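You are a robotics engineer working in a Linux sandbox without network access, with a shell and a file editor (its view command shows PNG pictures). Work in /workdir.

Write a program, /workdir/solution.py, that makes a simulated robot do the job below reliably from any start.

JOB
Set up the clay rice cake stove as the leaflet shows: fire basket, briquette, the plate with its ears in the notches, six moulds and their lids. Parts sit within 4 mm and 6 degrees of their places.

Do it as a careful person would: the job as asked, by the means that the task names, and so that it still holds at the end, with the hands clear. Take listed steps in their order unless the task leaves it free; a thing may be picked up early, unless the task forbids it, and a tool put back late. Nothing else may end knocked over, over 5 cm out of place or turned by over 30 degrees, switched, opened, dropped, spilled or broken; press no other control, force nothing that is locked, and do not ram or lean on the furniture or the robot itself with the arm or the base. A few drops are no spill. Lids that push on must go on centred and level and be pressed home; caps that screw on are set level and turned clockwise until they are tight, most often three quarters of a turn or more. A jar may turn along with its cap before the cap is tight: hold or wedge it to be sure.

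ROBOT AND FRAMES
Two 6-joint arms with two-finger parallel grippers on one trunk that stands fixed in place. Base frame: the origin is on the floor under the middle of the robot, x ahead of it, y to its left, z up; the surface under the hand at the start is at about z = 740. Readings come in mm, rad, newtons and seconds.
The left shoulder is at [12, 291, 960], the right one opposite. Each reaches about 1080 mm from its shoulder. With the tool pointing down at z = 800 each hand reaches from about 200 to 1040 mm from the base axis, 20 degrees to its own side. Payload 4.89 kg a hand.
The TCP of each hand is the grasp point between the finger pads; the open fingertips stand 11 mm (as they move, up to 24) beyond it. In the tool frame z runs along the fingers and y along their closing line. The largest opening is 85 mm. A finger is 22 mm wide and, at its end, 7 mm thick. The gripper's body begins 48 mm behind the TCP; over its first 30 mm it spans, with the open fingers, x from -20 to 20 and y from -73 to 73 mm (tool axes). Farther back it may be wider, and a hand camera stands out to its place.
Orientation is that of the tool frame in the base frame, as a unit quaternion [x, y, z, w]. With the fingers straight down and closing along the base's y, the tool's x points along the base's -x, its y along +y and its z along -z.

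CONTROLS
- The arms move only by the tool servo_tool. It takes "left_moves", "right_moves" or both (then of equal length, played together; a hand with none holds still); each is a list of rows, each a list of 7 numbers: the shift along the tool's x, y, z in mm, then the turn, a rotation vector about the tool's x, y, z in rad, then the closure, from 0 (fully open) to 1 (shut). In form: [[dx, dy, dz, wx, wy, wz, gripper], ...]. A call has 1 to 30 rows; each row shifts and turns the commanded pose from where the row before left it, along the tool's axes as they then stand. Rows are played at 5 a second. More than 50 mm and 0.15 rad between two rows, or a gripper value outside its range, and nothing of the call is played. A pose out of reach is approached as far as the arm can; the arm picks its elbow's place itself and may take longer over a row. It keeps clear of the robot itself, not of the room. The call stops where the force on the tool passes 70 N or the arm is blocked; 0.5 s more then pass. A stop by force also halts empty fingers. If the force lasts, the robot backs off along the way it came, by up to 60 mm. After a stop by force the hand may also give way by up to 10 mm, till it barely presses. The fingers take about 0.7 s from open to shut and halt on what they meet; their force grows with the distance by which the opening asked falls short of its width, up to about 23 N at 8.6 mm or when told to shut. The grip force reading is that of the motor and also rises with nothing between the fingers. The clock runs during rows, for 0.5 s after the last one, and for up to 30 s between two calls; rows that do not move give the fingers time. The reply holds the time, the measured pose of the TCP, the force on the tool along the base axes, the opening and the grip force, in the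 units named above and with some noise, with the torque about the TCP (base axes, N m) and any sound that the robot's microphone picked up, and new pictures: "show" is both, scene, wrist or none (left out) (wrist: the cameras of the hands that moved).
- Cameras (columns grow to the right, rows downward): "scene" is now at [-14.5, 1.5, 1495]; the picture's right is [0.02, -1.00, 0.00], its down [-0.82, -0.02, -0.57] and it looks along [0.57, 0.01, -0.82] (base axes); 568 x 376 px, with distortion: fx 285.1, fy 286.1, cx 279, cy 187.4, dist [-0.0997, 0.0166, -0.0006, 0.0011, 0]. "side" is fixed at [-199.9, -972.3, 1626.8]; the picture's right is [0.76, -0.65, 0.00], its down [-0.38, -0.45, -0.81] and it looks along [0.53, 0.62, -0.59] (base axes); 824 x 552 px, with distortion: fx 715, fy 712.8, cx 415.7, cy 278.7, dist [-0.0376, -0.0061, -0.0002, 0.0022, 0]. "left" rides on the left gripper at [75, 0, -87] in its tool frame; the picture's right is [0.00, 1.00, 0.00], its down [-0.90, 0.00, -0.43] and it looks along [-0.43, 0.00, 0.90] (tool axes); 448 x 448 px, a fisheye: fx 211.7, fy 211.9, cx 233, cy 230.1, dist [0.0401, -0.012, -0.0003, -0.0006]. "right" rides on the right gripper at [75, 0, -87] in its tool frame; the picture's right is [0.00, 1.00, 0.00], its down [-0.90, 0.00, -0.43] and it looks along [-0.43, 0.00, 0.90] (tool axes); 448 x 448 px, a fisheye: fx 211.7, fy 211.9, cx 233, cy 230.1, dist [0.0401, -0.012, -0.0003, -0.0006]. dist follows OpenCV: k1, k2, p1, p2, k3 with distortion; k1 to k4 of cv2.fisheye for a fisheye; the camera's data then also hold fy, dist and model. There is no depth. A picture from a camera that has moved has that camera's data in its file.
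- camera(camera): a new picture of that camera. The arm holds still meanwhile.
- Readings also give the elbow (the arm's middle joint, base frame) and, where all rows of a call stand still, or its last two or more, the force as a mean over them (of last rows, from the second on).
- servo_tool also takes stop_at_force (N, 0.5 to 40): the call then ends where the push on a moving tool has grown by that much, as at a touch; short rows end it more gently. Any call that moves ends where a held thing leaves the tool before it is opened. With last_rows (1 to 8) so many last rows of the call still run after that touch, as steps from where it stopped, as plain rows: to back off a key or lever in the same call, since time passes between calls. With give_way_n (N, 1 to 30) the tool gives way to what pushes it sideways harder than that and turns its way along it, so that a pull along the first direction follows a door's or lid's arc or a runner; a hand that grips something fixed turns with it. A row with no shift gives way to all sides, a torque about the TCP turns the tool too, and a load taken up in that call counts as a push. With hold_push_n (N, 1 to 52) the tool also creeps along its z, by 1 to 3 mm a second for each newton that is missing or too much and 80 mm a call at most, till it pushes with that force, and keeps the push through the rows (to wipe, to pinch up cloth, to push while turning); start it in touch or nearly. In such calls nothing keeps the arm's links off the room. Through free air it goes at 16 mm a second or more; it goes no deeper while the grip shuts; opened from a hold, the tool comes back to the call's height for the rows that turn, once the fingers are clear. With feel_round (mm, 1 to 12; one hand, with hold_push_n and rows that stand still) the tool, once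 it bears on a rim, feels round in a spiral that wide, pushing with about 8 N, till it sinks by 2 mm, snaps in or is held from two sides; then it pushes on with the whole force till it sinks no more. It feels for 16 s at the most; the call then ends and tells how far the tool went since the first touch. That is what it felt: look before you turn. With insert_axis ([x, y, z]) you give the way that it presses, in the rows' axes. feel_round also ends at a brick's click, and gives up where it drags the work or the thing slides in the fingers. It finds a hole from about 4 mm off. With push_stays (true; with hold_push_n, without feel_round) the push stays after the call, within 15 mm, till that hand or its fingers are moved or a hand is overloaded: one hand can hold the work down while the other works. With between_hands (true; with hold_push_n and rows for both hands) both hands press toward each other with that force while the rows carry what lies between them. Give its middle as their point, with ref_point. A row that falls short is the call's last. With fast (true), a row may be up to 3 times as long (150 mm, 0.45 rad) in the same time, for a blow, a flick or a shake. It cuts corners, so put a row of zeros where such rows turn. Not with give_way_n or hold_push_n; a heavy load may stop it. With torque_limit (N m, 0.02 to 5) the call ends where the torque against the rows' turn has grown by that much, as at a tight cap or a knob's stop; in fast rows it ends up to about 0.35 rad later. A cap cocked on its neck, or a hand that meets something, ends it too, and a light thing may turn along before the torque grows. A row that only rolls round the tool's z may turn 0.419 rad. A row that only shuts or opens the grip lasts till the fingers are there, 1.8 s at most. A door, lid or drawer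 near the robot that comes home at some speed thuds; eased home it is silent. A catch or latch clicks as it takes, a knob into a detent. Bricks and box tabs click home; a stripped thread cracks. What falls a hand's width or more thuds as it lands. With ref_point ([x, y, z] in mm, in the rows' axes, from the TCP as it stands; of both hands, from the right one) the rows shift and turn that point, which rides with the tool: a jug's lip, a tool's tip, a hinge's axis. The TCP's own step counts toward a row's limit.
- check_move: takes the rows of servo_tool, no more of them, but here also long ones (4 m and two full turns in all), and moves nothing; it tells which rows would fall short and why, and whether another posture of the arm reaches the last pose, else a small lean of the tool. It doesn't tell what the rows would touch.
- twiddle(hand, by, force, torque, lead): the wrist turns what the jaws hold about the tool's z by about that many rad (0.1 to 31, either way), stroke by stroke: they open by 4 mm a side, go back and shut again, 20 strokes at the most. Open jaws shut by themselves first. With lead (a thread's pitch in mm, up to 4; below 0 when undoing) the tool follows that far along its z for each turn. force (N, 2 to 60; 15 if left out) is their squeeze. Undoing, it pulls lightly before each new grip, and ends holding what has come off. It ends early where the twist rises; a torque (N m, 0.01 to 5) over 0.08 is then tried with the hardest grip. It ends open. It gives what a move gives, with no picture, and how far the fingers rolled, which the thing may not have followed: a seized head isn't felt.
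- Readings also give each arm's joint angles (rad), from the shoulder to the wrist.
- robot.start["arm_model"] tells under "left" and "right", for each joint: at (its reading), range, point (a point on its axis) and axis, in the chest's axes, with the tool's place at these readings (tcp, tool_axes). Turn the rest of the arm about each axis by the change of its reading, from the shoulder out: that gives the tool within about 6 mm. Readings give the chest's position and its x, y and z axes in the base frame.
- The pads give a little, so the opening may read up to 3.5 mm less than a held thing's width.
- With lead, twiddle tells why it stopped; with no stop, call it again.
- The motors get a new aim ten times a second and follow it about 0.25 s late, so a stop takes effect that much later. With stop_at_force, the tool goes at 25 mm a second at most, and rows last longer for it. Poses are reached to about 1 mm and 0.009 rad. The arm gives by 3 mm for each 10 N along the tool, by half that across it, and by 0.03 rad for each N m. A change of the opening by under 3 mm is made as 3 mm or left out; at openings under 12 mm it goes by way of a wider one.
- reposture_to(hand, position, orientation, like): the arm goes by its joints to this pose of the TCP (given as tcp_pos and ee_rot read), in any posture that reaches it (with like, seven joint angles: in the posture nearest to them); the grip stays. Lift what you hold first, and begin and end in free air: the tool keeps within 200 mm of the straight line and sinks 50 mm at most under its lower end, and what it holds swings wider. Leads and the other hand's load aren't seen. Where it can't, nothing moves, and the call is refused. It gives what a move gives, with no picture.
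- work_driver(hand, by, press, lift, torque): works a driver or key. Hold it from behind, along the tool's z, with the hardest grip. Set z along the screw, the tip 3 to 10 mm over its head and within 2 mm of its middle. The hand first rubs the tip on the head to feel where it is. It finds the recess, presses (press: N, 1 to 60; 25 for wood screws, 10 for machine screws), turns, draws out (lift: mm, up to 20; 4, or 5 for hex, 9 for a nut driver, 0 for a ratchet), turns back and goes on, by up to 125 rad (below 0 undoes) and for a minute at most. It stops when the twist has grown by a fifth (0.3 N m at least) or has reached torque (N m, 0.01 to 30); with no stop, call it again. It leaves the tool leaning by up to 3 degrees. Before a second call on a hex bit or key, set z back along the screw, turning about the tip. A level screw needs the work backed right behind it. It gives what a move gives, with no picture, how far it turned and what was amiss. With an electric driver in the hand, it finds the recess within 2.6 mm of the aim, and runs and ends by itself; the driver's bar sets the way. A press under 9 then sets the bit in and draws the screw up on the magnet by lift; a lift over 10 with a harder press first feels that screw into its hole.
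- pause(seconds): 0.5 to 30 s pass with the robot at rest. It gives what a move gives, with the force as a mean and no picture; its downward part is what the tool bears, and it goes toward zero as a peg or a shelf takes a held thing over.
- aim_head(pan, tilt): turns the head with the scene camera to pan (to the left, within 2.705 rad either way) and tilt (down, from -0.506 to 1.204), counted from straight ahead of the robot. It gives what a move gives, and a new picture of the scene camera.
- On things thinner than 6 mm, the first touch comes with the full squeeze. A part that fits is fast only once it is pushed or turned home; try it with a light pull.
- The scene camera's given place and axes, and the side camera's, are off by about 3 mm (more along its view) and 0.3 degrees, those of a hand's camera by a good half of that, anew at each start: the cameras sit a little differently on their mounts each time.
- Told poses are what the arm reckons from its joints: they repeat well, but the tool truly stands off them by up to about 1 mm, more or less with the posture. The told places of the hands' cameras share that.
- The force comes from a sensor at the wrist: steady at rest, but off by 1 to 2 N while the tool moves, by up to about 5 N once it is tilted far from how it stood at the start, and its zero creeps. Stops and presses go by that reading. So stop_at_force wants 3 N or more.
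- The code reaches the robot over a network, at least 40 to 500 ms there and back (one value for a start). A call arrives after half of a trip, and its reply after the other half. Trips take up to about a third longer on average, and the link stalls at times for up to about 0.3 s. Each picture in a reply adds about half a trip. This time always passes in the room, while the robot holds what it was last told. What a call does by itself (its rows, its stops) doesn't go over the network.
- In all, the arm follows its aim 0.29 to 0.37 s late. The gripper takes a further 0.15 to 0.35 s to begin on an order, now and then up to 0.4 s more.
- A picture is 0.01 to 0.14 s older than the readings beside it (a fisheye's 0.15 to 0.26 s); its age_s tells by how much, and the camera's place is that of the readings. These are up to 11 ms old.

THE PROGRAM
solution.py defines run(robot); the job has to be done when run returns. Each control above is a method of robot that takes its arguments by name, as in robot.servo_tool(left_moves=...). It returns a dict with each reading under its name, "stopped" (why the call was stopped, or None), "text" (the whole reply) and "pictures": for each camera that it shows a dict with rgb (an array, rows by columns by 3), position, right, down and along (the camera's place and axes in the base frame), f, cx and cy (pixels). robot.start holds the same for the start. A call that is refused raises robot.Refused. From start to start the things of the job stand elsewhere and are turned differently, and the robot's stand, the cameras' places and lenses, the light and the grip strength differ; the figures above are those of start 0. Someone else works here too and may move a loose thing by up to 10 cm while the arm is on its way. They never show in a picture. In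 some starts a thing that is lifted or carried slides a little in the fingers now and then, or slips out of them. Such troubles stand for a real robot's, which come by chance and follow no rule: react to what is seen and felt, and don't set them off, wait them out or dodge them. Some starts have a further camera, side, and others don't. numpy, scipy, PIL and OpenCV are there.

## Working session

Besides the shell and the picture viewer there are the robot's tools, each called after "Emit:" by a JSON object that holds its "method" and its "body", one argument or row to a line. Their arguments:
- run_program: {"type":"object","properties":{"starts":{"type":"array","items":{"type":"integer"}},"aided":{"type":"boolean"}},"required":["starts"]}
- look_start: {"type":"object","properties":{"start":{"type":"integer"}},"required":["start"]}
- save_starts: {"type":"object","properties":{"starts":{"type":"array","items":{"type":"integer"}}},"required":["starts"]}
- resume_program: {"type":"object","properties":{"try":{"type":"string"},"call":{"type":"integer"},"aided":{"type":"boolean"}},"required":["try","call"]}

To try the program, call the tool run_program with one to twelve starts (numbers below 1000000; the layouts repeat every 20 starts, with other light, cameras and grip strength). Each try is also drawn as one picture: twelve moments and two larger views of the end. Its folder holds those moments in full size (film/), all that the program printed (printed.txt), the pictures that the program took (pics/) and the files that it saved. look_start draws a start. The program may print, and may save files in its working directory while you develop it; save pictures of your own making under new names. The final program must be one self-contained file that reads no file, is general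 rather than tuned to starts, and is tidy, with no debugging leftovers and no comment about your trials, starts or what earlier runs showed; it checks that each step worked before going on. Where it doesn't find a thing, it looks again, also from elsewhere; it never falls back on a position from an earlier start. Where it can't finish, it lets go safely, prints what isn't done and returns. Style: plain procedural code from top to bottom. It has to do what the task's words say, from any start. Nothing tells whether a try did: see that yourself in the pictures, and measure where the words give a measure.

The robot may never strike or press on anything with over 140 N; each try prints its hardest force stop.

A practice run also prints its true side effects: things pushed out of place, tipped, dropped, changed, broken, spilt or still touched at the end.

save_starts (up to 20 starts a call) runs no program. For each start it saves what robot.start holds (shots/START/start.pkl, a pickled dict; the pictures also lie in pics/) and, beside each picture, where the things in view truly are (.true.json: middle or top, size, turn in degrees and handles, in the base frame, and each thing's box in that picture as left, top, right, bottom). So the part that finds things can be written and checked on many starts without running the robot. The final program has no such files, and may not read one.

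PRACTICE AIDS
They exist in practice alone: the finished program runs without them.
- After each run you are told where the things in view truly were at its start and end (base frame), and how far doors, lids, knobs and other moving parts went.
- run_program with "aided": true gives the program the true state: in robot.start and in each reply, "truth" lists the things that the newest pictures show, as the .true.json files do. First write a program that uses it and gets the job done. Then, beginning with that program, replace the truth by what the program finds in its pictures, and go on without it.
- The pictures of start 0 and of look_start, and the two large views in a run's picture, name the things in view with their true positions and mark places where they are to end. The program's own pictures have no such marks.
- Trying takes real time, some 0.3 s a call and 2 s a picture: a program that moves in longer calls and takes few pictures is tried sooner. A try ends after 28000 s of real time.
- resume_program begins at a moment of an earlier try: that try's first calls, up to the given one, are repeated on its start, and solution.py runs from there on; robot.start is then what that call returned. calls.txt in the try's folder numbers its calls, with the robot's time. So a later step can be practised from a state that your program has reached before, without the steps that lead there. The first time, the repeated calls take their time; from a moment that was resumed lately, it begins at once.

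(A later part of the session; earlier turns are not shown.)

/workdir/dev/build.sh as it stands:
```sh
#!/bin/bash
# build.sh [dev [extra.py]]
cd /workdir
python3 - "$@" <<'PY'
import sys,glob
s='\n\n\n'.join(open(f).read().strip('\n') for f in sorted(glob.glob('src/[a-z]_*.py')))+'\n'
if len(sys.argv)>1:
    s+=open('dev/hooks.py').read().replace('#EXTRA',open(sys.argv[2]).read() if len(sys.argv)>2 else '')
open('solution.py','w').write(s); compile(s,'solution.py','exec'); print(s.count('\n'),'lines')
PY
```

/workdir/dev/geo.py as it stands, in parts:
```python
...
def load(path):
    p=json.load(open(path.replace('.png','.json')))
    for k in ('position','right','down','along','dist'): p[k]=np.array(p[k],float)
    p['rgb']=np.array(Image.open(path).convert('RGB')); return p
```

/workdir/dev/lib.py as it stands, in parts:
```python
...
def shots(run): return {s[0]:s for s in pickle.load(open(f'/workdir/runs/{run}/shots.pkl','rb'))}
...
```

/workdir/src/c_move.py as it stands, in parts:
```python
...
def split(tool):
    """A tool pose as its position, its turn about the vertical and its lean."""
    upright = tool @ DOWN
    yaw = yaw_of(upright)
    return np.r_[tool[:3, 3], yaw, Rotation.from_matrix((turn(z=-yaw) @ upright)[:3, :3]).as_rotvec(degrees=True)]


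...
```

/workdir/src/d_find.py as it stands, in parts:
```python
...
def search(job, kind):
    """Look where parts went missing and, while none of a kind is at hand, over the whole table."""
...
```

```bash
cd /workdir && grep -B4 -A8 -E "load .*sup 0\.[0-4]" runs/016_*/log.txt | cut -c6-230
```

```text
016_start53/log.txt- 518.8    move right True 1 [ 315.1 -367.6  806.6    0.     0.    15.     0. ] top 807 miss [ 0.1 -0.8  0.7 -0.1 -0.1 -0.3 -0. ] F [0.5, 2.1, -1.2] op 16.7 
016_start53/log.txt- 518.8   load (array([-7.1, -0.4, 44.2]), array([15.3,  0.4]), 'err [ 1.6 -0.8 -1.8] tilt 1/0', 'sup 0.75')
016_start53/log.txt- 518.8 take True [ 310.8 -368.4  740. ] cpu 0.3
016_start53/log.txt- 525.1    move right True 22 [501.4 -18.1 944.3  15.4   0.4  15.4   0. ] top 944 miss [-0.2 -0.1  0.4 -0.1 -0.3  0.1 -0. ] F [0.5, 2.0, -1.7] op 16.7 
016_start53/log.txt: 525.1   load (array([-7.1, -0.4, 44.2]), array([15.3,  0.4]), 'err [ 1.5  0.2 -2.3] tilt 0/1', 'sup 0.00')
016_start53/log.txt- 525.1   stove True sup 0.90 err [2.  0.8 0.3] tilt 0/0 yaw 0.3
016_start53/log.txt- 527.5    move right True 2 [501.1 -18.4 919.8  15.3   0.4  15.4   0. ] top 942 miss [ 0.2  0.2  0.1 -0.  -0.3  0.1 -0. ] F [0.7, 2.0, -1.0] op 16.7 
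016_start53/log.txt- 530.1    move right False 10 [500.7 -18.7 896.2  15.3   0.4  15.4   0. ] top 919 miss [ 0.5 -0.2  6.6 -0.  -0.3 -0.  -0. ] F [0.8, 2.0, -0.3] op 16.7 stopped in row 9 (right hand): the force on the tool c
016_start53/log.txt- 530.1   gap -1.5
016_start53/log.txt- 533.4    move right True 1 [512.8 -15.8 946.2  15.3   0.1  15.4  -0. ] top 946 miss [-0.4  0.  -0.1  0.   0.   0.   0. ] F [0.6, 2.2, -0.9] op 30.3 
016_start53/log.txt- 533.4   seat ('lid', 0) (array([ 0.6, -0.9]), 'err [1.5 0.6 0.3] tilt 0/0') [0.91, 0.98] target err [1.2 1.1 0.3] tilt 0/0
016_start53/log.txt- 533.4 NOTE refused ('lid', 0)
016_start53/log.txt- 537.7    move right True 7 [603.7  36.4 964.    0.    0.   -0.    0. ] top 1066 miss [-0.2 -0.3  0.1  0.2  0.2  0.1  0. ] F [0.4, 0.8, 0.1] op 85.3 

016_start55/log.txt- 478.3    move right True 1 [ 281.  -324.1  806.2    0.     0.    15.     0. ] top 806 miss [-0.7 -0.3  1.  -0.1 -0.   0.3  0. ] F [-0.5, 0.7, -0.8] op 16.8 
016_start55/log.txt- 478.3   load (array([-6.6,  0.4, 43.2]), array([14.7, -0.4]), 'err [-0.6 -0.1 -0.7] tilt 1/0', 'sup 0.64')
016_start55/log.txt- 478.3 take True [ 275.6 -324.4  740. ] cpu 0.3
016_start55/log.txt- 483.2    move right True 16 [424.8 -69.2 943.   14.4  -0.4  14.8  -0. ] top 943 miss [-0.7 -0.1  0.5 -0.2 -0.1  0.2  0. ] F [-0.4, 0.4, -0.6] op 16.8 
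016_start55/log.txt: 483.2   load (array([-7.2,  0.6, 42.9]), array([15.2, -0.6]), 'err [-0.1 -0.1 -0.3] tilt 0/0', 'sup 0.00')
016_start55/log.txt- 483.2   stove True sup 0.85 err [-0.1  0.5  0.1] tilt 0/0 yaw -0.4
016_start55/log.txt- 485.4    move right True 2 [425.8 -70.  918.4  14.5  -0.6  15.4   0. ] top 941 miss [-0.5 -0.3  0.8 -0.2 -0.1  0.2  0. ] F [-0.7, 0.6, 0.4] op 16.8 
016_start55/log.txt- 487.8    move right False 10 [425.5 -69.7 894.1  14.5  -0.6  15.4   0. ] top 917 miss [-0.3 -0.1  9.  -0.2 -0.1  0.2  0. ] F [0.0, 0.9, 1.2] op 16.8 stopped in row 8 (right hand): the force on the tool ch
016_start55/log.txt- 487.8   gap 0.2
016_start55/log.txt- 491.0    move right True 1 [436.8 -66.3 946.4  14.3  -0.7  15.6   0. ] top 946 miss [-0.2 -0.2 -0.2  0.   0.   0.   0. ] F [0.1, 0.5, -0.5] op 30.4 
016_start55/log.txt- 491.0   seat ('lid', 2) (array([0.1, 1.6]), 'err [-0.2  0.8  0.1] tilt 0/0') [0.87, 0.99] target err [-0.3 -0.   0.1] tilt 0/0
016_start55/log.txt- 491.0 NOTE refused ('lid', 2)
016_start55/log.txt- 494.5    move right True 7 [528.2 -14.7 940.    0.    0.   -0.    0. ] top 957 miss [ 0.1  0.2 -0.3  0.1  0.1 -0.  -0. ] F [-0.2, 0.0, 0.8] op 84.7 
```

```bash
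cd /workdir && dev/build.sh && grep -n "truth\|pickle\|open(" solution.py; md5sum solution.py
```

```text
1539 lines
e1e54e7c8b7a785e6098e50fab510042  solution.py
```

Emit:
{"method": "run_program", "body": {
  "starts": [111,112,113,114,115,116,117,118,119,120]
}}

```text
start 111: the program ran to its end; ended at 516 s after 273 calls; force stops 0; side effects: none; picture: runs/017_start111/film.png
truly, at the start (base frame, mm): fire basket middle [281.0, 233.0, 757.0], turned 89.0 degrees; charcoal briquette middle [272.0, 56.0, 762.0], turned 37.0 degrees; mould plate middle [489.0, 371.0, 765.0], turned 95.0 degrees; clay mould middle [582.0, -130.0, 755.0], turned -89.0 degrees; clay lid middle [360.0, -136.0, 757.0], turned -90.0 degrees; clay mould middle [643.0, -230.0, 755.0], turned -167.0 degrees; clay lid middle [325.0, -229.0, 757.0], turned 128.0 degrees; clay mould middle [738.0, -206.0, 755.0], turned 154.0 degrees; clay lid middle [542.0, -358.0, 757.0], turned 66.0 degrees; clay mould middle [504.0, -187.0, 755.0], turned 6.0 degrees; clay lid middle [287.0, -30.0, 757.0], turned -91.0 degrees; clay mould middle [420.0, -297.0, 755.0], turned 118.0 degrees; clay lid middle [276.0, -138.0, 757.0], turned -10.0 degrees; clay mould middle [420.0, -422.0, 755.0], turned -115.0 degrees; clay lid middle [289.0, -367.0, 757.0], turned 14.0 degrees; leaflet middle [749.0, 74.0, 873.0], turned -96.0 degrees
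truly, at the end (base frame, mm): fire basket middle [456.0, 41.0, 801.0], turned 133.0 degrees; charcoal briquette middle [457.0, 40.0, 810.0], turned 22.0 degrees; mould plate middle [457.0, 40.0, 868.0], turned 90.0 degrees; clay mould middle [421.0, 102.0, 851.0], turned -164.0 degrees; clay lid middle [495.0, 102.0, 877.0], turned -135.0 degrees; clay mould middle [530.0, 40.0, 851.0], turned 179.0 degrees; clay lid middle [530.0, 40.0, 877.0], turned 129.0 degrees; clay mould middle [493.0, -23.0, 851.0], turned 17.0 degrees; clay lid middle [421.0, -22.0, 877.0], turned 66.0 degrees; clay mould middle [494.0, 103.0, 851.0], turned 64.0 degrees; clay lid middle [422.0, 103.0, 877.0], turned -107.0 degrees; clay mould middle [384.0, 42.0, 851.0], turned 150.0 degrees; clay lid middle [386.0, 41.0, 877.0], turned 4.0 degrees; clay mould middle [421.0, -22.0, 851.0], turned -85.0 degrees; clay lid middle [494.0, -22.0, 877.0], turned 37.0 degrees; plain roller middle [509.0, -700.0, 770.0], turned 180.0 degrees
The lid has slipped out of the hand; looking for it.
The stove is set up.

start 112: the program ran to its end; ended at 525 s after 256 calls; force stops 0; side effects: none; picture: runs/017_start112/film.png
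truly, at the start (base frame, mm): fire basket middle [355.0, 189.0, 757.0], turned 74.0 degrees; charcoal briquette middle [326.0, 30.0, 762.0], turned 86.0 degrees; mould plate middle [566.0, 342.0, 765.0], turned -85.0 degrees; clay mould middle [669.0, -174.0, 755.0], turned -106.0 degrees; clay lid middle [443.0, -149.0, 757.0], turned -87.0 degrees; clay mould middle [739.0, -352.0, 755.0], turned -136.0 degrees; clay lid middle [344.0, -97.0, 757.0], turned 148.0 degrees; clay mould middle [807.0, -243.0, 755.0], turned 97.0 degrees; clay lid middle [353.0, -185.0, 757.0], turned -7.0 degrees; clay mould middle [545.0, -176.0, 755.0], turned -78.0 degrees; clay lid middle [353.0, -336.0, 757.0], turned -122.0 degrees; clay mould middle [445.0, -265.0, 755.0], turned -65.0 degrees; clay lid middle [493.0, -437.0, 757.0], turned 146.0 degrees; clay mould middle [655.0, -319.0, 755.0], turned -3.0 degrees; clay lid middle [537.0, -287.0, 757.0], turned 124.0 degrees; clay brazier middle [557.0, 40.0, 799.0], turned -90.0 degrees
truly, at the end (base frame, mm): fire basket middle [557.0, 40.0, 801.0], turned 72.0 degrees; charcoal briquette middle [557.0, 40.0, 810.0], turned 86.0 degrees; mould plate middle [557.0, 39.0, 868.0], turned -90.0 degrees; clay mould middle [593.0, 102.0, 851.0], turned -61.0 degrees; clay lid middle [522.0, 102.0, 877.0], turned -87.0 degrees; clay mould middle [593.0, -24.0, 851.0], turned -165.0 degrees; clay lid middle [593.0, 102.0, 877.0], turned 148.0 degrees; clay mould middle [521.0, -22.0, 851.0], turned 95.0 degrees; clay lid middle [486.0, 40.0, 877.0], turned 7.0 degrees; clay mould middle [522.0, 101.0, 851.0], turned 176.0 degrees; clay lid middle [522.0, -22.0, 877.0], turned -137.0 degrees; clay mould middle [485.0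, 40.0, 851.0], turned -49.0 degrees; clay lid middle [594.0, -23.0, 877.0], turned 160.0 degrees; clay mould middle [630.0, 40.0, 851.0], turned -17.0 degrees; clay lid middle [630.0, 39.0, 877.0], turned 124.0 degrees; bottom bearing middle [397.0, -630.0, 751.0], turned -90.0 degrees
The stove is set up.

start 113: the program ran to its end; ended at 519 s after 290 calls; force stops 0; side effects: none; picture: runs/017_start113/film.png
truly, at the start (base frame, mm): fire basket middle [271.0, 262.0, 757.0], turned -74.0 degrees; charcoal briquette middle [274.0, 106.0, 762.0], turned -117.0 degrees; mould plate middle [478.0, 383.0, 765.0], turned -94.0 degrees; clay mould middle [549.0, -147.0, 755.0], turned -84.0 degrees; clay lid middle [309.0, -368.0, 757.0], turned 89.0 degrees; clay mould middle [399.0, -427.0, 755.0], turned 151.0 degrees; clay lid middle [687.0, -195.0, 757.0], turned 124.0 degrees; clay mould middle [701.0, -320.0, 755.0], turned -146.0 degrees; clay lid middle [514.0, -382.0, 757.0], turned -23.0 degrees; clay mould middle [435.0, -134.0, 755.0], turned -80.0 degrees; clay lid middle [232.0, -284.0, 757.0], turned -78.0 degrees; clay mould middle [528.0, -257.0, 755.0], turned -113.0 degrees; clay lid middle [259.0, -74.0, 757.0], turned 175.0 degrees; clay mould middle [399.0, -317.0, 755.0], turned -24.0 degrees; clay lid middle [278.0, -177.0, 757.0], turned 14.0 degrees; leaflet middle [738.0, 84.0, 873.0], turned -86.0 degrees
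truly, at the end (base frame, mm): fire basket middle [457.0, 39.0, 801.0], turned -30.0 degrees; charcoal briquette middle [457.0, 39.0, 810.0], turned -72.0 degrees; mould plate middle [457.0, 41.0, 868.0], turned -90.0 degrees; clay mould middle [493.0, 103.0, 851.0], turned -59.0 degrees; clay lid middle [494.0, -22.0, 877.0], turned 80.0 degrees; clay mould middle [494.0, -22.0, 851.0], turned 122.0 degrees; clay lid middle [529.0, 41.0, 877.0], turned 48.0 degrees; clay mould middle [421.0, -20.0, 851.0], turned -71.0 degrees; clay lid middle [421.0, -22.0, 877.0], turned -34.0 degrees; clay mould middle [421.0, 102.0, 851.0], turned 144.0 degrees; clay lid middle [385.0, 41.0, 877.0], turned -93.0 degrees; clay mould middle [386.0, 41.0, 851.0], turned -99.0 degrees; clay lid middle [422.0, 103.0, 877.0], turned 174.0 degrees; clay mould middle [530.0, 42.0, 851.0], turned -39.0 degrees; clay lid middle [493.0, 103.0, 877.0], turned 14.0 degrees; plain roller middle [509.0, -700.0, 770.0], turned 180.0 degrees
The stove is set up.

start 114: the program ran to its end; ended at 483 s after 264 calls; force stops 0; side effects: none; picture: runs/017_start114/film.png
truly, at the start (base frame, mm): fire basket middle [329.0, 238.0, 757.0], turned -13.0 degrees; charcoal briquette middle [325.0, 68.0, 762.0], turned 68.0 degrees; mould plate middle [546.0, 339.0, 765.0], turned -85.0 degrees; clay mould middle [729.0, -259.0, 755.0], turned -145.0 degrees; clay lid middle [309.0, -105.0, 757.0], turned -116.0 degrees; clay mould middle [506.0, -354.0, 755.0], turned 79.0 degrees; clay lid middle [381.0, -280.0, 757.0], turned 77.0 degrees; clay mould middle [686.0, -390.0, 755.0], turned -35.0 degrees; clay lid middle [286.0, -350.0, 757.0], turned 150.0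 degrees; clay mould middle [515.0, -137.0, 755.0], turned -96.0 degrees; clay lid middle [298.0, -250.0, 757.0], turned 76.0 degrees; clay mould middle [659.0, -159.0, 755.0], turned -2.0 degrees; clay lid middle [560.0, -252.0, 757.0], turned 91.0 degrees; clay mould middle [471.0, -262.0, 755.0], turned -118.0 degrees; clay lid middle [396.0, -366.0, 757.0], turned 91.0 degrees; clay brazier middle [507.0, 40.0, 799.0], turned -90.0 degrees
truly, at the end (base frame, mm): fire basket middle [507.0, 41.0, 801.0], turned -16.0 degrees; charcoal briquette middle [507.0, 40.0, 810.0], turned 22.0 degrees; mould plate middle [507.0, 40.0, 868.0], turned -90.0 degrees; clay mould middle [580.0, 42.0, 851.0], turned -159.0 degrees; clay lid middle [472.0, 103.0, 877.0], turned -115.0 degrees; clay mould middle [472.0, -21.0, 851.0], turned 154.0 degrees; clay lid middle [435.0, 41.0, 877.0], turned 92.0 degrees; clay mould middle [543.0, -22.0, 851.0], turned -65.0 degrees; clay lid middle [543.0, -22.0, 877.0], turned 166.0 degrees; clay mould middle [471.0, 102.0, 851.0], turned 113.0 degrees; clay lid middle [580.0, 41.0, 877.0], turned 76.0 degrees; clay mould middle [544.0, 103.0, 851.0], turned 28.0 degrees; clay lid middle [543.0, 103.0, 877.0], turned 91.0 degrees; clay mould middle [435.0, 41.0, 851.0], turned -73.0 degrees; clay lid middle [471.0, -22.0, 877.0], turned 91.0 degrees; bottom bearing middle [347.0, -630.0, 751.0], turned -90.0 degrees
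The stove is set up.

start 115: the program ran to its end; ended at 515 s after 255 calls; force stops 0; side effects: none; picture: runs/017_start115/film.png
truly, at the start (base frame, mm): fire basket middle [271.0, 157.0, 757.0], turned -93.0 degrees; charcoal briquette middle [236.0, 53.0, 762.0], turned 23.0 degrees; mould plate middle [453.0, 341.0, 765.0], turned 3.0 degrees; clay mould middle [572.0, -209.0, 755.0], turned 96.0 degrees; clay lid middle [477.0, -278.0, 757.0], turned 94.0 degrees; clay mould middle [601.0, -500.0, 755.0], turned -111.0 degrees; clay lid middle [350.0, -214.0, 757.0], turned 8.0 degrees; clay mould middle [551.0, -376.0, 755.0], turned -7.0 degrees; clay lid middle [361.0, -434.0, 757.0], turned -124.0 degrees; clay mould middle [456.0, -192.0, 755.0], turned -89.0 degrees; clay lid middle [284.0, -113.0, 757.0], turned -2.0 degrees; clay mould middle [690.0, -254.0, 755.0], turned 1.0 degrees; clay lid middle [257.0, -187.0, 757.0], turned -88.0 degrees; clay mould middle [386.0, -325.0, 755.0], turned -6.0 degrees; clay lid middle [276.0, -325.0, 757.0], turned -172.0 degrees; clay brazier middle [457.0, -10.0, 799.0], turned -90.0 degrees
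truly, at the end (base frame, mm): fire basket middle [458.0, -11.0, 801.0], turned -63.0 degrees; charcoal briquette middle [456.0, -10.0, 810.0], turned 53.0 degrees; mould plate middle [457.0, -10.0, 868.0], turned 91.0 degrees; clay mould middle [421.0, 51.0, 851.0], turned 51.0 degrees; clay lid middle [386.0, -10.0, 877.0], turned 108.0 degrees; clay mould middle [422.0, -72.0, 851.0], turned -21.0 degrees; clay lid middle [422.0, 51.0, 877.0], turned 8.0 degrees; clay mould middle [496.0, -71.0, 851.0], turned 82.0 degrees; clay lid middle [423.0, -72.0, 877.0], turned -124.0 degrees; clay mould middle [493.0, 54.0, 851.0], turned -119.0 degrees; clay lid middle [494.0, 52.0, 877.0], turned -33.0 degrees; clay mould middle [386.0, -10.0, 851.0], turned -43.0 degrees; clay lid middle [529.0, -9.0, 877.0], turned -102.0 degrees; clay mould middle [530.0, -10.0, 851.0], turned -21.0 degrees; clay lid middle [494.0, -72.0, 877.0], turned -156.0 degrees; plain roller middle [509.0, -750.0, 770.0], turned 180.0 degrees
The stove is set up.

start 116: the program ran to its end; ended at 454 s after 256 calls; force stops 0; side effects: none; picture: runs/017_start116/film.png
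truly, at the start (base frame, mm): fire basket middle [350.0, 267.0, 757.0], turned 97.0 degrees; charcoal briquette middle [313.0, 122.0, 762.0], turned -154.0 degrees; mould plate middle [544.0, 355.0, 765.0], turned -86.0 degrees; clay mould middle [499.0, -145.0, 755.0], turned 83.0 degrees; clay lid middle [420.0, -133.0, 757.0], turned -93.0 degrees; clay mould middle [594.0, -227.0, 755.0], turned -86.0 degrees; clay lid middle [407.0, -215.0, 757.0], turned -91.0 degrees; clay mould middle [676.0, -406.0, 755.0], turned -6.0 degrees; clay lid middle [333.0, -353.0, 757.0], turned 171.0 degrees; clay mould middle [751.0, -228.0, 755.0], turned -40.0 degrees; clay lid middle [316.0, -23.0, 757.0], turned 159.0 degrees; clay mould middle [506.0, -235.0, 755.0], turned 149.0 degrees; clay lid middle [314.0, -146.0, 757.0], turned 157.0 degrees; clay mould middle [442.0, -334.0, 755.0], turned 133.0 degrees; clay lid middle [304.0, -260.0, 757.0], turned -160.0 degrees; clay brazier middle [507.0, 40.0, 799.0], turned -90.0 degrees
truly, at the end (base frame, mm): fire basket middle [506.0, 40.0, 801.0], turned 94.0 degrees; mould plate middle [507.0, 40.0, 868.0], turned -90.0 degrees; clay mould middle [471.0, 102.0, 851.0], turned -67.0 degrees; clay lid middle [473.0, 102.0, 877.0], turned -154.0 degrees; clay mould middle [436.0, 41.0, 851.0], turned -57.0 degrees; clay lid middle [580.0, 39.0, 877.0], turned -107.0 degrees; clay mould middle [543.0, -24.0, 851.0], turned -37.0 degrees; clay lid middle [543.0, -22.0, 877.0], turned -175.0 degrees; clay mould middle [580.0, 41.0, 851.0], turned -128.0 degrees; clay lid middle [544.0, 102.0, 877.0], turned 159.0 degrees; clay mould middle [544.0, 101.0, 851.0], turned -162.0 degrees; clay lid middle [436.0, 40.0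, 877.0], turned 172.0 degrees; clay mould middle [471.0, -21.0, 851.0], turned -153.0 degrees; clay lid middle [472.0, -23.0, 877.0], turned -161.0 degrees; bottom bearing middle [347.0, -630.0, 751.0], turned -90.0 degrees; drive roller middle [479.0, -713.0, 770.0], turned 180.0 degrees
The stove is set up.

start 117: the program ran to its end; ended at 473 s after 257 calls; force stops 0; side effects: none; picture: runs/017_start117/film.png
truly, at the start (base frame, mm): fire basket middle [375.0, 201.0, 757.0], turned -79.0 degrees; charcoal briquette middle [351.0, -36.0, 762.0], turned 1.0 degrees; mould plate middle [593.0, 358.0, 765.0], turned -92.0 degrees; clay mould middle [675.0, -166.0, 755.0], turned 91.0 degrees; clay lid middle [436.0, -341.0, 757.0], turned -86.0 degrees; clay mould middle [834.0, -335.0, 755.0], turned 122.0 degrees; clay lid middle [431.0, -220.0, 757.0], turned -83.0 degrees; clay mould middle [696.0, -302.0, 755.0], turned -84.0 degrees; clay lid middle [551.0, -414.0, 757.0], turned 41.0 degrees; clay mould middle [370.0, 67.0, 755.0], turned -154.0 degrees; clay lid middle [585.0, -203.0, 757.0], turned -90.0 degrees; clay mould middle [456.0, -133.0, 755.0], turned -99.0 degrees; clay lid middle [353.0, -136.0, 757.0], turned 81.0 degrees; clay mould middle [454.0, -436.0, 755.0], turned 108.0 degrees; clay lid middle [350.0, -343.0, 757.0], turned 140.0 degrees; clay brazier middle [557.0, 40.0, 799.0], turned -90.0 degrees
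truly, at the end (base frame, mm): fire basket middle [557.0, 40.0, 801.0], turned -79.0 degrees; charcoal briquette middle [557.0, 40.0, 810.0], turned -15.0 degrees; mould plate middle [557.0, 40.0, 868.0], turned -90.0 degrees; clay mould middle [486.0, 39.0, 851.0], turned 120.0 degrees; clay lid middle [630.0, 41.0, 877.0], turned -85.0 degrees; clay mould middle [521.0, -22.0, 851.0], turned -162.0 degrees; clay lid middle [486.0, 40.0, 877.0], turned -79.0 degrees; clay mould middle [630.0, 41.0, 851.0], turned -115.0 degrees; clay lid middle [522.0, -22.0, 877.0], turned 59.0 degrees; clay mould middle [521.0, 102.0, 851.0], turned 161.0 degrees; clay lid middle [522.0, 103.0, 877.0], turned -90.0 degrees; clay mould middle [594.0, 102.0, 851.0], turned -99.0 degrees; clay lid middle [593.0, 102.0, 877.0], turned 81.0 degrees; clay mould middle [594.0, -23.0, 851.0], turned 77.0 degrees; clay lid middle [595.0, -22.0, 877.0], turned 134.0 degrees; bottom bearing middle [397.0, -630.0, 751.0], turned -90.0 degrees
The stove is set up.

start 118: the program ran to its end; ended at 457 s after 256 calls; force stops 0; side effects: none; picture: runs/017_start118/film.png
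truly, at the start (base frame, mm): fire basket middle [406.0, 424.0, 757.0], turned 29.0 degrees; charcoal briquette middle [414.0, 168.0, 762.0], turned -128.0 degrees; mould plate middle [624.0, 503.0, 765.0], turned 178.0 degrees; clay mould middle [631.0, -362.0, 755.0], turned -164.0 degrees; clay lid middle [487.0, -60.0, 757.0], turned -101.0 degrees; clay mould middle [705.0, -42.0, 755.0], turned -26.0 degrees; clay lid middle [579.0, -50.0, 757.0], turned -3.0 degrees; clay mould middle [800.0, -272.0, 755.0], turned -165.0 degrees; clay lid middle [595.0, -168.0, 757.0], turned -126.0 degrees; clay mould middle [408.0, -79.0, 755.0], turned 91.0 degrees; clay lid middle [364.0, 74.0, 757.0], turned 175.0 degrees; clay mould middle [692.0, -182.0, 755.0], turned 60.0 degrees; clay lid middle [376.0, -227.0, 757.0], turned -95.0 degrees; clay mould middle [477.0, -284.0, 755.0], turned -136.0 degrees; clay lid middle [470.0, -165.0, 757.0], turned 174.0 degrees; clay brazier middle [607.0, 140.0, 799.0], turned -90.0 degrees
truly, at the end (base frame, mm): fire basket middle [608.0, 140.0, 801.0], turned 30.0 degrees; charcoal briquette middle [607.0, 141.0, 810.0], turned -143.0 degrees; mould plate middle [607.0, 140.0, 868.0], turned 90.0 degrees; clay mould middle [644.0, 76.0, 851.0], turned 168.0 degrees; clay lid middle [644.0, 203.0, 877.0], turned -101.0 degrees; clay mould middle [572.0, 201.0, 851.0], turned -177.0 degrees; clay lid middle [573.0, 202.0, 877.0], turned -78.0 degrees; clay mould middle [571.0, 78.0, 851.0], turned -73.0 degrees; clay lid middle [680.0, 139.0, 877.0], turned -126.0 degrees; clay mould middle [644.0, 203.0, 851.0], turned 120.0 degrees; clay lid middle [537.0, 141.0, 877.0], turned -170.0 degrees; clay mould middle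 [537.0, 141.0, 851.0], turned 89.0 degrees; clay lid middle [644.0, 78.0, 877.0], turned -80.0 degrees; clay mould middle [681.0, 140.0, 851.0], turned -151.0 degrees; clay lid middle [572.0, 78.0, 877.0], turned 174.0 degrees; bottom bearing middle [447.0, -530.0, 751.0], turned -90.0 degrees
The stove is set up.

start 119: the program ran to its end; ended at 563 s after 256 calls; force stops 0; side effects: none; picture: runs/017_start119/film.png
truly, at the start (base frame, mm): fire basket middle [272.0, 266.0, 757.0], turned -90.0 degrees; charcoal briquette middle [274.0, 136.0, 762.0], turned -137.0 degrees; mould plate middle [402.0, 447.0, 765.0], turned 179.0 degrees; clay mould middle [553.0, -81.0, 755.0], turned -90.0 degrees; clay lid middle [350.0, -79.0, 757.0], turned -91.0 degrees; clay mould middle [497.0, -265.0, 755.0], turned 171.0 degrees; clay lid middle [311.0, -187.0, 757.0], turned -77.0 degrees; clay mould middle [685.0, -339.0, 755.0], turned 93.0 degrees; clay lid middle [368.0, -373.0, 757.0], turned -140.0 degrees; clay mould middle [563.0, -177.0, 755.0], turned 83.0 degrees; clay lid middle [452.0, -106.0, 757.0], turned 125.0 degrees; clay mould middle [452.0, -190.0, 755.0], turned -90.0 degrees; clay lid middle [358.0, -278.0, 757.0], turned -7.0 degrees; clay mould middle [567.0, -413.0, 755.0], turned 109.0 degrees; clay lid middle [255.0, -87.0, 757.0], turned 133.0 degrees; leaflet middle [721.0, 100.0, 873.0], turned -83.0 degrees
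truly, at the end (base frame, mm): fire basket middle [457.0, 90.0, 801.0], turned -45.0 degrees; charcoal briquette middle [456.0, 89.0, 810.0], turned -108.0 degrees; mould plate middle [457.0, 90.0, 868.0], turned 90.0 degrees; clay mould middle [421.0, 152.0, 851.0], turned 103.0 degrees; clay lid middle [493.0, 152.0, 877.0], turned -136.0 degrees; clay mould middle [529.0, 89.0, 851.0], turned 154.0 degrees; clay lid middle [530.0, 89.0, 877.0], turned -92.0 degrees; clay mould middle [421.0, 27.0, 851.0], turned 0.0 degrees; clay lid middle [493.0, 27.0, 877.0], turned -126.0 degrees; clay mould middle [385.0, 91.0, 851.0], turned 98.0 degrees; clay lid middle [422.0, 153.0, 877.0], turned 34.0 degrees; clay mould middle [493.0, 153.0, 851.0], turned -1.0 degrees; clay lid middle [422.0, 27.0, 877.0], turned -8.0 degrees; clay mould middle [492.0, 27.0, 851.0], turned 19.0 degrees; clay lid middle [385.0, 91.0, 877.0], turned 147.0 degrees; plain roller middle [509.0, -650.0, 770.0], turned 180.0 degrees
The stove is set up.

start 120: the program ran to its end; ended at 500 s after 257 calls; force stops 0; side effects: none; picture: runs/017_start120/film.png
truly, at the start (base frame, mm): fire basket middle [378.0, 242.0, 757.0], turned -103.0 degrees; charcoal briquette middle [383.0, 62.0, 762.0], turned 4.0 degrees; mould plate middle [577.0, 322.0, 765.0], turned -89.0 degrees; clay mould middle [673.0, -140.0, 755.0], turned -42.0 degrees; clay lid middle [463.0, -154.0, 757.0], turned -112.0 degrees; clay mould middle [650.0, -242.0, 755.0], turned -85.0 degrees; clay lid middle [592.0, -335.0, 757.0], turned 75.0 degrees; clay mould middle [698.0, -401.0, 755.0], turned 21.0 degrees; clay lid middle [518.0, -420.0, 757.0], turned 179.0 degrees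; clay mould middle [569.0, -150.0, 755.0], turned -78.0 degrees; clay lid middle [347.0, -42.0, 757.0], turned 73.0 degrees; clay mould middle [573.0, -229.0, 755.0], turned -90.0 degrees; clay lid middle [412.0, -270.0, 757.0], turned 94.0 degrees; clay mould middle [433.0, -407.0, 755.0], turned 29.0 degrees; clay lid middle [362.0, -182.0, 757.0], turned 177.0 degrees; clay brazier middle [557.0, 40.0, 799.0], turned -90.0 degrees
truly, at the end (base frame, mm): fire basket middle [557.0, 40.0, 801.0], turned -102.0 degrees; charcoal briquette middle [557.0, 40.0, 810.0], turned 49.0 degrees; mould plate middle [557.0, 40.0, 868.0], turned -90.0 degrees; clay mould middle [522.0, 103.0, 851.0], turned -72.0 degrees; clay lid middle [593.0, 103.0, 877.0], turned -111.0 degrees; clay mould middle [630.0, 42.0, 851.0], turned -116.0 degrees; clay lid middle [522.0, -22.0, 877.0], turned 90.0 degrees; clay mould middle [521.0, -22.0, 851.0], turned 94.0 degrees; clay lid middle [594.0, -22.0, 877.0], turned -166.0 degrees; clay mould middle [592.0, 104.0, 851.0], turned -107.0 degrees; clay lid middle [522.0, 104.0, 877.0], turned 73.0 degrees; clay mould middle [486.0, 40.0, 851.0], turned -75.0 degrees; clay lid middle [486.0, 40.0, 877.0], turned 94.0 degrees; clay mould middle [594.0, -22.0, 851.0], turned -2.0 degrees; clay lid middle [630.0, 40.0, 877.0], turned 177.0 degrees; bottom bearing middle [397.0, -630.0, 751.0], turned -90.0 degrees
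The stove is set up.
```

```bash
cd /workdir && ls runs/017_start115; cat runs/017_start115/printed.txt; cat > dev/ends.py <<'E'
import numpy as np
# brazier xy, basket, briquette, plate (x,y,turn), moulds, lids: the true end places told by run_program
R={111:((457,40),(456,41),(457,40),(457,40,90),[421,102,530,40,493,-23,494,103,384,42,421,-22],[495,102,530,40,421,-22,422,103,386,41,494,-22]),
112:((557,40),(557,40),(557,40),(557,39,90),[593,102,593,-24,521,-22,522,101,485,40,630,40],[522,102,593,102,486,40,522,-22,594,-23,630,39]),
113:((457,40),(457,39),(457,39),(457,41,90),[493,103,494,-22,421,-20,421,102,386,41,530,42],[494,-22,529,41,421,-22,385,41,422,103,493,103]),
114:((507,40),(507,41),(507,40),(507,40,90),[580,42,472,-21,543,-22,471,102,544,103,435,41],[472,103,435,41,543,-22,580,41,543,103,471,-22]),
115:((457,-10),(458,-11),(456,-10),(457,-10,91),[421,51,422,-72,496,-71,493,54,386,-10,530,-10],[386,-10,422,51,423,-72,494,52,529,-9,494,-72]),
116:((507,40),(506,40),None,(507,40,90),[471,102,436,41,543,-24,580,41,544,101,471,-21],[473,102,580,39,543,-22,544,102,436,40,472,-23]),
117:((557,40),(557,40),(557,40),(557,40,90),[486,39,521,-22,630,41,521,102,594,102,594,-23],[630,41,486,40,522,-22,522,103,593,102,595,-22]),
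118:((607,140),(608,140),(607,141),(607,140,90),[644,76,572,201,571,78,644,203,537,141,681,140],[644,203,573,202,680,139,537,141,644,78,572,78]),
119:((457,90),(457,90),(456,89),(457,90,90),[421,152,529,89,421,27,385,91,493,153,492,27],[493,152,530,89,493,27,422,153,422,27,385,91]),
120:((557,40),(557,40),(557,40),(557,40,90),[522,103,630,42,521,-22,592,104,486,40,594,-22],[593,103,522,-22,594,-22,522,104,486,40,630,40])}
a=np.radians(np.arange(6)*60); H=72.2*np.c_[np.cos(a),np.sin(a)]
for k,(b,ba,br,p,m,l) in R.items():
    b=np.array(b); m=np.reshape(m,(6,2)); l=np.reshape(l,(6,2)); d=lambda P,Q: np.linalg.norm(P[:,None]-Q,axis=2).min(0).max()
    print(k,'basket %.1f'%np.hypot(*(ba-b)),'briq %.1f'%np.hypot(*(br-b)) if br else 'briq n/a','plate %.1f'%np.hypot(*(p[:2]-b)),'moulds %.1f lids %.1f lid-on-mould %.1f'%(d(m,H+b),d(l,H+b),d(l,m)))
E
python3 dev/ends.py
```

```text
calls.txt
film
film.png
pics
printed.txt
solution.py
The stove is set up.
111 basket 1.4 briq 0.0 plate 0.0 moulds 2.2 lids 2.0 lid-on-mould 2.2
112 basket 0.0 briq 0.0 plate 1.0 moulds 1.9 lids 1.3 lid-on-mould 1.4
113 basket 1.0 briq 1.0 plate 1.0 moulds 2.5 lids 1.2 lid-on-mould 2.0
114 basket 1.0 briq 0.0 plate 0.0 moulds 2.2 lids 1.3 lid-on-mould 1.4
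115 basket 1.4 briq 1.0 plate 0.0 moulds 3.3 lids 2.2 lid-on-mould 2.2
116 basket 1.0 briq n/a plate 0.0 moulds 1.8 lids 2.2 lid-on-mould 2.2
117 basket 0.0 briq 0.0 plate 0.0 moulds 1.6 lids 2.0 lid-on-mould 1.4
118 basket 1.0 briq 1.0 plate 0.0 moulds 2.4 lids 2.4 lid-on-mould 2.0
119 basket 0.0 briq 1.4 plate 0.0 moulds 1.2 lids 1.3 lid-on-mould 1.4
120 basket 0.0 briq 0.0 plate 0.0 moulds 2.2 lids 1.8 lid-on-mould 2.0
```

View /workdir/runs/017_start116/film.png

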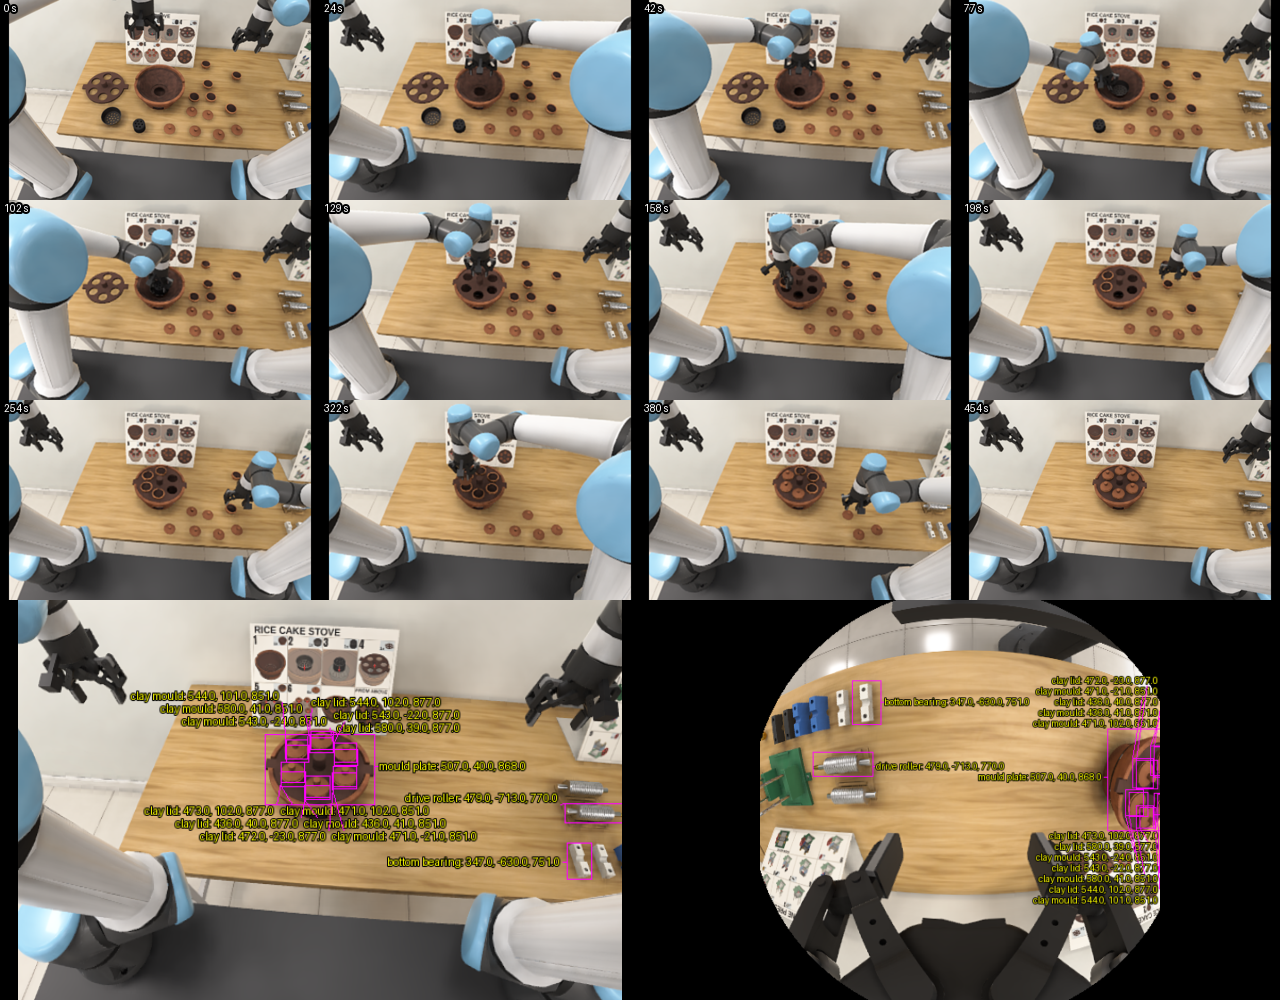

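```bash
cd /workdir && cat > dev/t48.py <<'E'
import sys,re,glob,numpy as np,pickle,collections
np.set_printoptions(precision=1,suppress=True,linewidth=200)
N={'fire basket':'basket','charcoal briquette':'briquette','mould plate':'plate','clay mould':'mould','clay lid':'lid','clay brazier':'brazier'}
a=np.radians(np.arange(6)*60); H=72.2*np.c_[np.cos(a),np.sin(a)]
E=collections.defaultdict(list); PL=[]
for d in sorted(sum([glob.glob('/workdir/runs/'+a+'*') for a in sys.argv[1:]],[])):
    try: S=pickle.load(open(d+'/shots.pkl','rb'))
    except Exception: continue
    b=[t for s in S for t in s[3] or [] if t['name']=='clay brazier'][-1]; bc=np.array(b['centre'][:2])
    T=S[-1][3]
    for k,z in(('mould',851),('lid',877)):
        for t in T:
            if N.get(t['name'])==k and abs(t['centre'][2]-z)<2:
                r=np.array(t['centre'][:2])-bc; i=np.linalg.norm(H-r,axis=1).argmin(); E[k,i].append(r-H[i])
    p=[t for t in T if t['name']=='mould plate']
    if p and p[0]['centre'][2]>860: PL.append([*(np.array(p[0]['centre'][:2])-bc),(p[0]['yaw']-b['yaw']+90)%180-90])
print(T[0])
for k in sorted(E): e=np.array(E[k]); print(k,len(e),'mean',e.mean(0),'sd',e.std(0),'max %.1f'%np.hypot(*e.T).max())
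PL=np.array(PL); print('plate',PL.mean(0),PL.std(0),np.abs(PL).max(0))
G=collections.defaultdict(list)
for d in sorted(sum([glob.glob('/workdir/runs/'+a+'*') for a in sys.argv[1:]],[])):
    try: L=open(d+'/log.txt').read().splitlines()
    except Exception: continue
    kind=None
    for l in L:
        m=re.search(r"PLAN \('(\w+)'",l)
        if m: kind=m.group(1)
        m=re.search(r"stove True.*err \[(.*?)\].*yaw (\S+)",l)
        if m: G[kind,'stove'].append([*map(float,m.group(1).split()[:2]),float(m.group(2))])
        m=re.search(r"load .*'err \[(.*?)\]",l)
        if m: ld=[*map(float,m.group(1).split()[:2])]
        if 'stove True' in l: G[kind,'load'].append(ld); G[kind,'stove-load'].append(np.array(G[kind,'stove'][-1][:2])-ld)
for k in sorted(G): e=np.array(G[k]); print(k,len(e),np.round(e.mean(0),2).tolist(),np.round(e.std(0),2).tolist())
E
python3 dev/t48.py 010 012 015 016
```

```text
{'name': 'fire basket', 'centre': [607.0, 141.0, 801.0], 'size': [97.0, 97.0, 34.0], 'yaw': 30.0, 'tilt': 0, 'foot_top_z': [784.0, 818.0]}
('lid', np.int64(0)) 24 mean [0.7 0.5] sd [0.8 1. ] max 2.7
('lid', np.int64(1)) 24 mean [0.5 0.2] sd [0.8 0.7] max 2.0
('lid', np.int64(2)) 24 mean [1.1 0.2] sd [0.7 0.7] max 2.6
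('lid', np.int64(3)) 24 mean [1.1 0.6] sd [0.7 1.2] max 3.2
('lid', np.int64(4)) 24 mean [0.9 0.5] sd [0.9 0.9] max 2.8
('lid', np.int64(5)) 24 mean [0.4 0.5] sd [0.8 0.8] max 2.4
('mould', np.int64(0)) 25 mean [1.  0.6] sd [0.7 1.1] max 3.5
('mould', np.int64(1)) 25 mean [0.2 0.4] sd [0.7 0.7] max 2.0
('mould', np.int64(2)) 25 mean [ 0.3 -0.4] sd [0.6 0.7] max 2.5
('mould', np.int64(3)) 25 mean [0.6 0.5] sd [0.8 1. ] max 3.2
('mould', np.int64(4)) 24 mean [0.2 1. ] sd [0.6 0.9] max 2.5
('mould', np.int64(5)) 25 mean [0.4 0.1] sd [1.  1.2] max 3.7
plate [-0.1  0.1  0. ] [0.5 0.6 0. ] [1. 1. 0.]
('basket', 'load') 26 [-0.39, -0.37] [0.79, 0.51]
('basket', 'stove') 26 [-0.21, -0.18, -0.11] [0.76, 0.73, 0.14]
('basket', 'stove-load') 26 [0.18, 0.19] [0.4, 0.74]
('briquette', 'load') 26 [-0.27, -0.1] [1.2, 0.76]
('briquette', 'stove') 26 [-0.15, -0.2, -0.13] [0.73, 0.75, 0.14]
('briquette', 'stove-load') 26 [0.12, -0.1] [0.98, 0.85]
('lid', 'load') 169 [-0.04, -0.21] [0.71, 0.56]
('lid', 'stove') 169 [0.37, 0.0, -0.05] [0.79, 0.77, 0.32]
('lid', 'stove-load') 169 [0.4, 0.21] [0.58, 0.5]
('mould', 'load') 172 [-0.03, -0.1] [0.68, 0.7]
('mould', 'stove') 172 [0.39, 0.02, -0.09] [0.75, 0.69, 0.27]
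('mould', 'stove-load') 172 [0.42, 0.11] [0.5, 0.65]
('plate', 'load') 25 [0.44, -0.16] [0.82, 0.71]
('plate', 'stove') 25 [0.07, -0.12, -0.12] [0.72, 0.72, 0.14]
('plate', 'stove-load') 25 [-0.37, 0.04] [0.31, 0.33]
```

```bash
cd /workdir && cat > dev/t49.py <<'E'
import sys,re,glob,numpy as np,pickle,collections
np.set_printoptions(precision=1,suppress=True,linewidth=200)
a=np.radians(np.arange(6)*60); H=72.2*np.c_[np.cos(a),np.sin(a)]
first=[];last=[]
for d in sorted(sum([glob.glob('/workdir/runs/'+a+'*') for a in sys.argv[1:]],[])):
    try: S=pickle.load(open(d+'/shots.pkl','rb'))
    except Exception: continue
    bs=[t for s in S for t in s[3] or [] if t['name']=='clay brazier']; bc=np.array(bs[-1]['centre'][:2])
    tr=collections.defaultdict(list); pl=[]
    for s in S:
        for t in s[3] or []:
            if t['name']=='mould plate' and abs(t['centre'][2]-868)<1:
                e=(tuple((np.array(t['centre'][:2])-bc).tolist()),t['yaw'])
                if not pl or pl[-1][1]!=e: pl.append((s[0],e))
            if t['name']=='clay mould' and abs(t['centre'][2]-851)<1:
                r=np.array(t['centre'][:2])-bc; i=np.linalg.norm(H-r,axis=1).argmin(); e=tuple(np.round(r-H[i],1).tolist())
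                if not tr[i] or tr[i][-1][1]!=e: tr[i].append((s[0],e))
    for i,v in tr.items():
        first.append(np.hypot(*v[0][1])); last.append(np.hypot(*v[-1][1]))
        if last[-1]>2.4: print(d[-11:],i,v,'plate',pl)
print(np.percentile(first,[50,90,99,100]),np.percentile(last,[50,90,99,100]))
E
python3 dev/t49.py 010 012 015 016
```

```text
010_start17 5 [(354.6, (-0.1, 0.5)), (384.1, (2.9, 0.5))] plate [(214.1, ((0.0, 0.0), -90.0)), (384.1, ((1.0, 0.0), -90.0))]
/010_start6 0 [(227.7, (0.8, 0.0)), (332.1, (1.8, 2.0))] plate [(140.3, ((0.0, 0.0), -90.0))]
012_start24 2 [(204.8, (0.1, -2.5))] plate [(165.7, ((0.0, -1.0), 90.0))]
015_start42 3 [(707.6, (1.2, 2.0)), (824.4, (-0.8, 3.0)), (945.9, (0.2, 3.0))] plate [(272.1, ((0.0, 1.0), -90.0))]
015_start42 5 [(737.7, (-1.1, 2.5)), (1059.4, (-1.1, 3.5))] plate [(272.1, ((0.0, 1.0), -90.0))]
015_start42 4 [(824.4, (0.1, 2.5))] plate [(272.1, ((0.0, 1.0), -90.0))]
015_start48 3 [(553.0, (1.2, 2.0)), (668.1, (1.2, 3.0))] plate [(220.6, ((1.0, 0.0), 90.0)), (345.2, ((0.0, 1.0), 90.0))]
015_start48 0 [(581.9, (0.8, 1.0)), (642.8, (1.8, 3.0)), (857.4, (1.8, 2.0))] plate [(220.6, ((1.0, 0.0), 90.0)), (345.2, ((0.0, 1.0), 90.0))]
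015_start48 4 [(612.2, (0.1, 2.5))] plate [(220.6, ((1.0, 0.0), 90.0)), (345.2, ((0.0, 1.0), 90.0))]
016_start53 0 [(271.6, (0.8, 1.0)), (331.7, (1.8, 3.0))] plate [(150.2, ((0.0, 0.0), -90.0)), (331.7, ((0.0, 1.0), -90.0))]
016_start53 5 [(331.7, (0.9, 2.5))] plate [(150.2, ((0.0, 0.0), -90.0)), (331.7, ((0.0, 1.0), -90.0))]
016_start55 4 [(319.7, (0.1, 2.5))] plate [(132.5, ((0.0, 0.0), 90.0))]
016_start58 0 [(211.2, (0.8, 1.0)), (292.3, (1.8, 3.0)), (425.7, (1.8, 2.0))] plate [(132.0, ((0.0, 0.0), 90.0))]
[1.  2.  2.6 2.7] [1.2 2.2 3.4 3.7]
```

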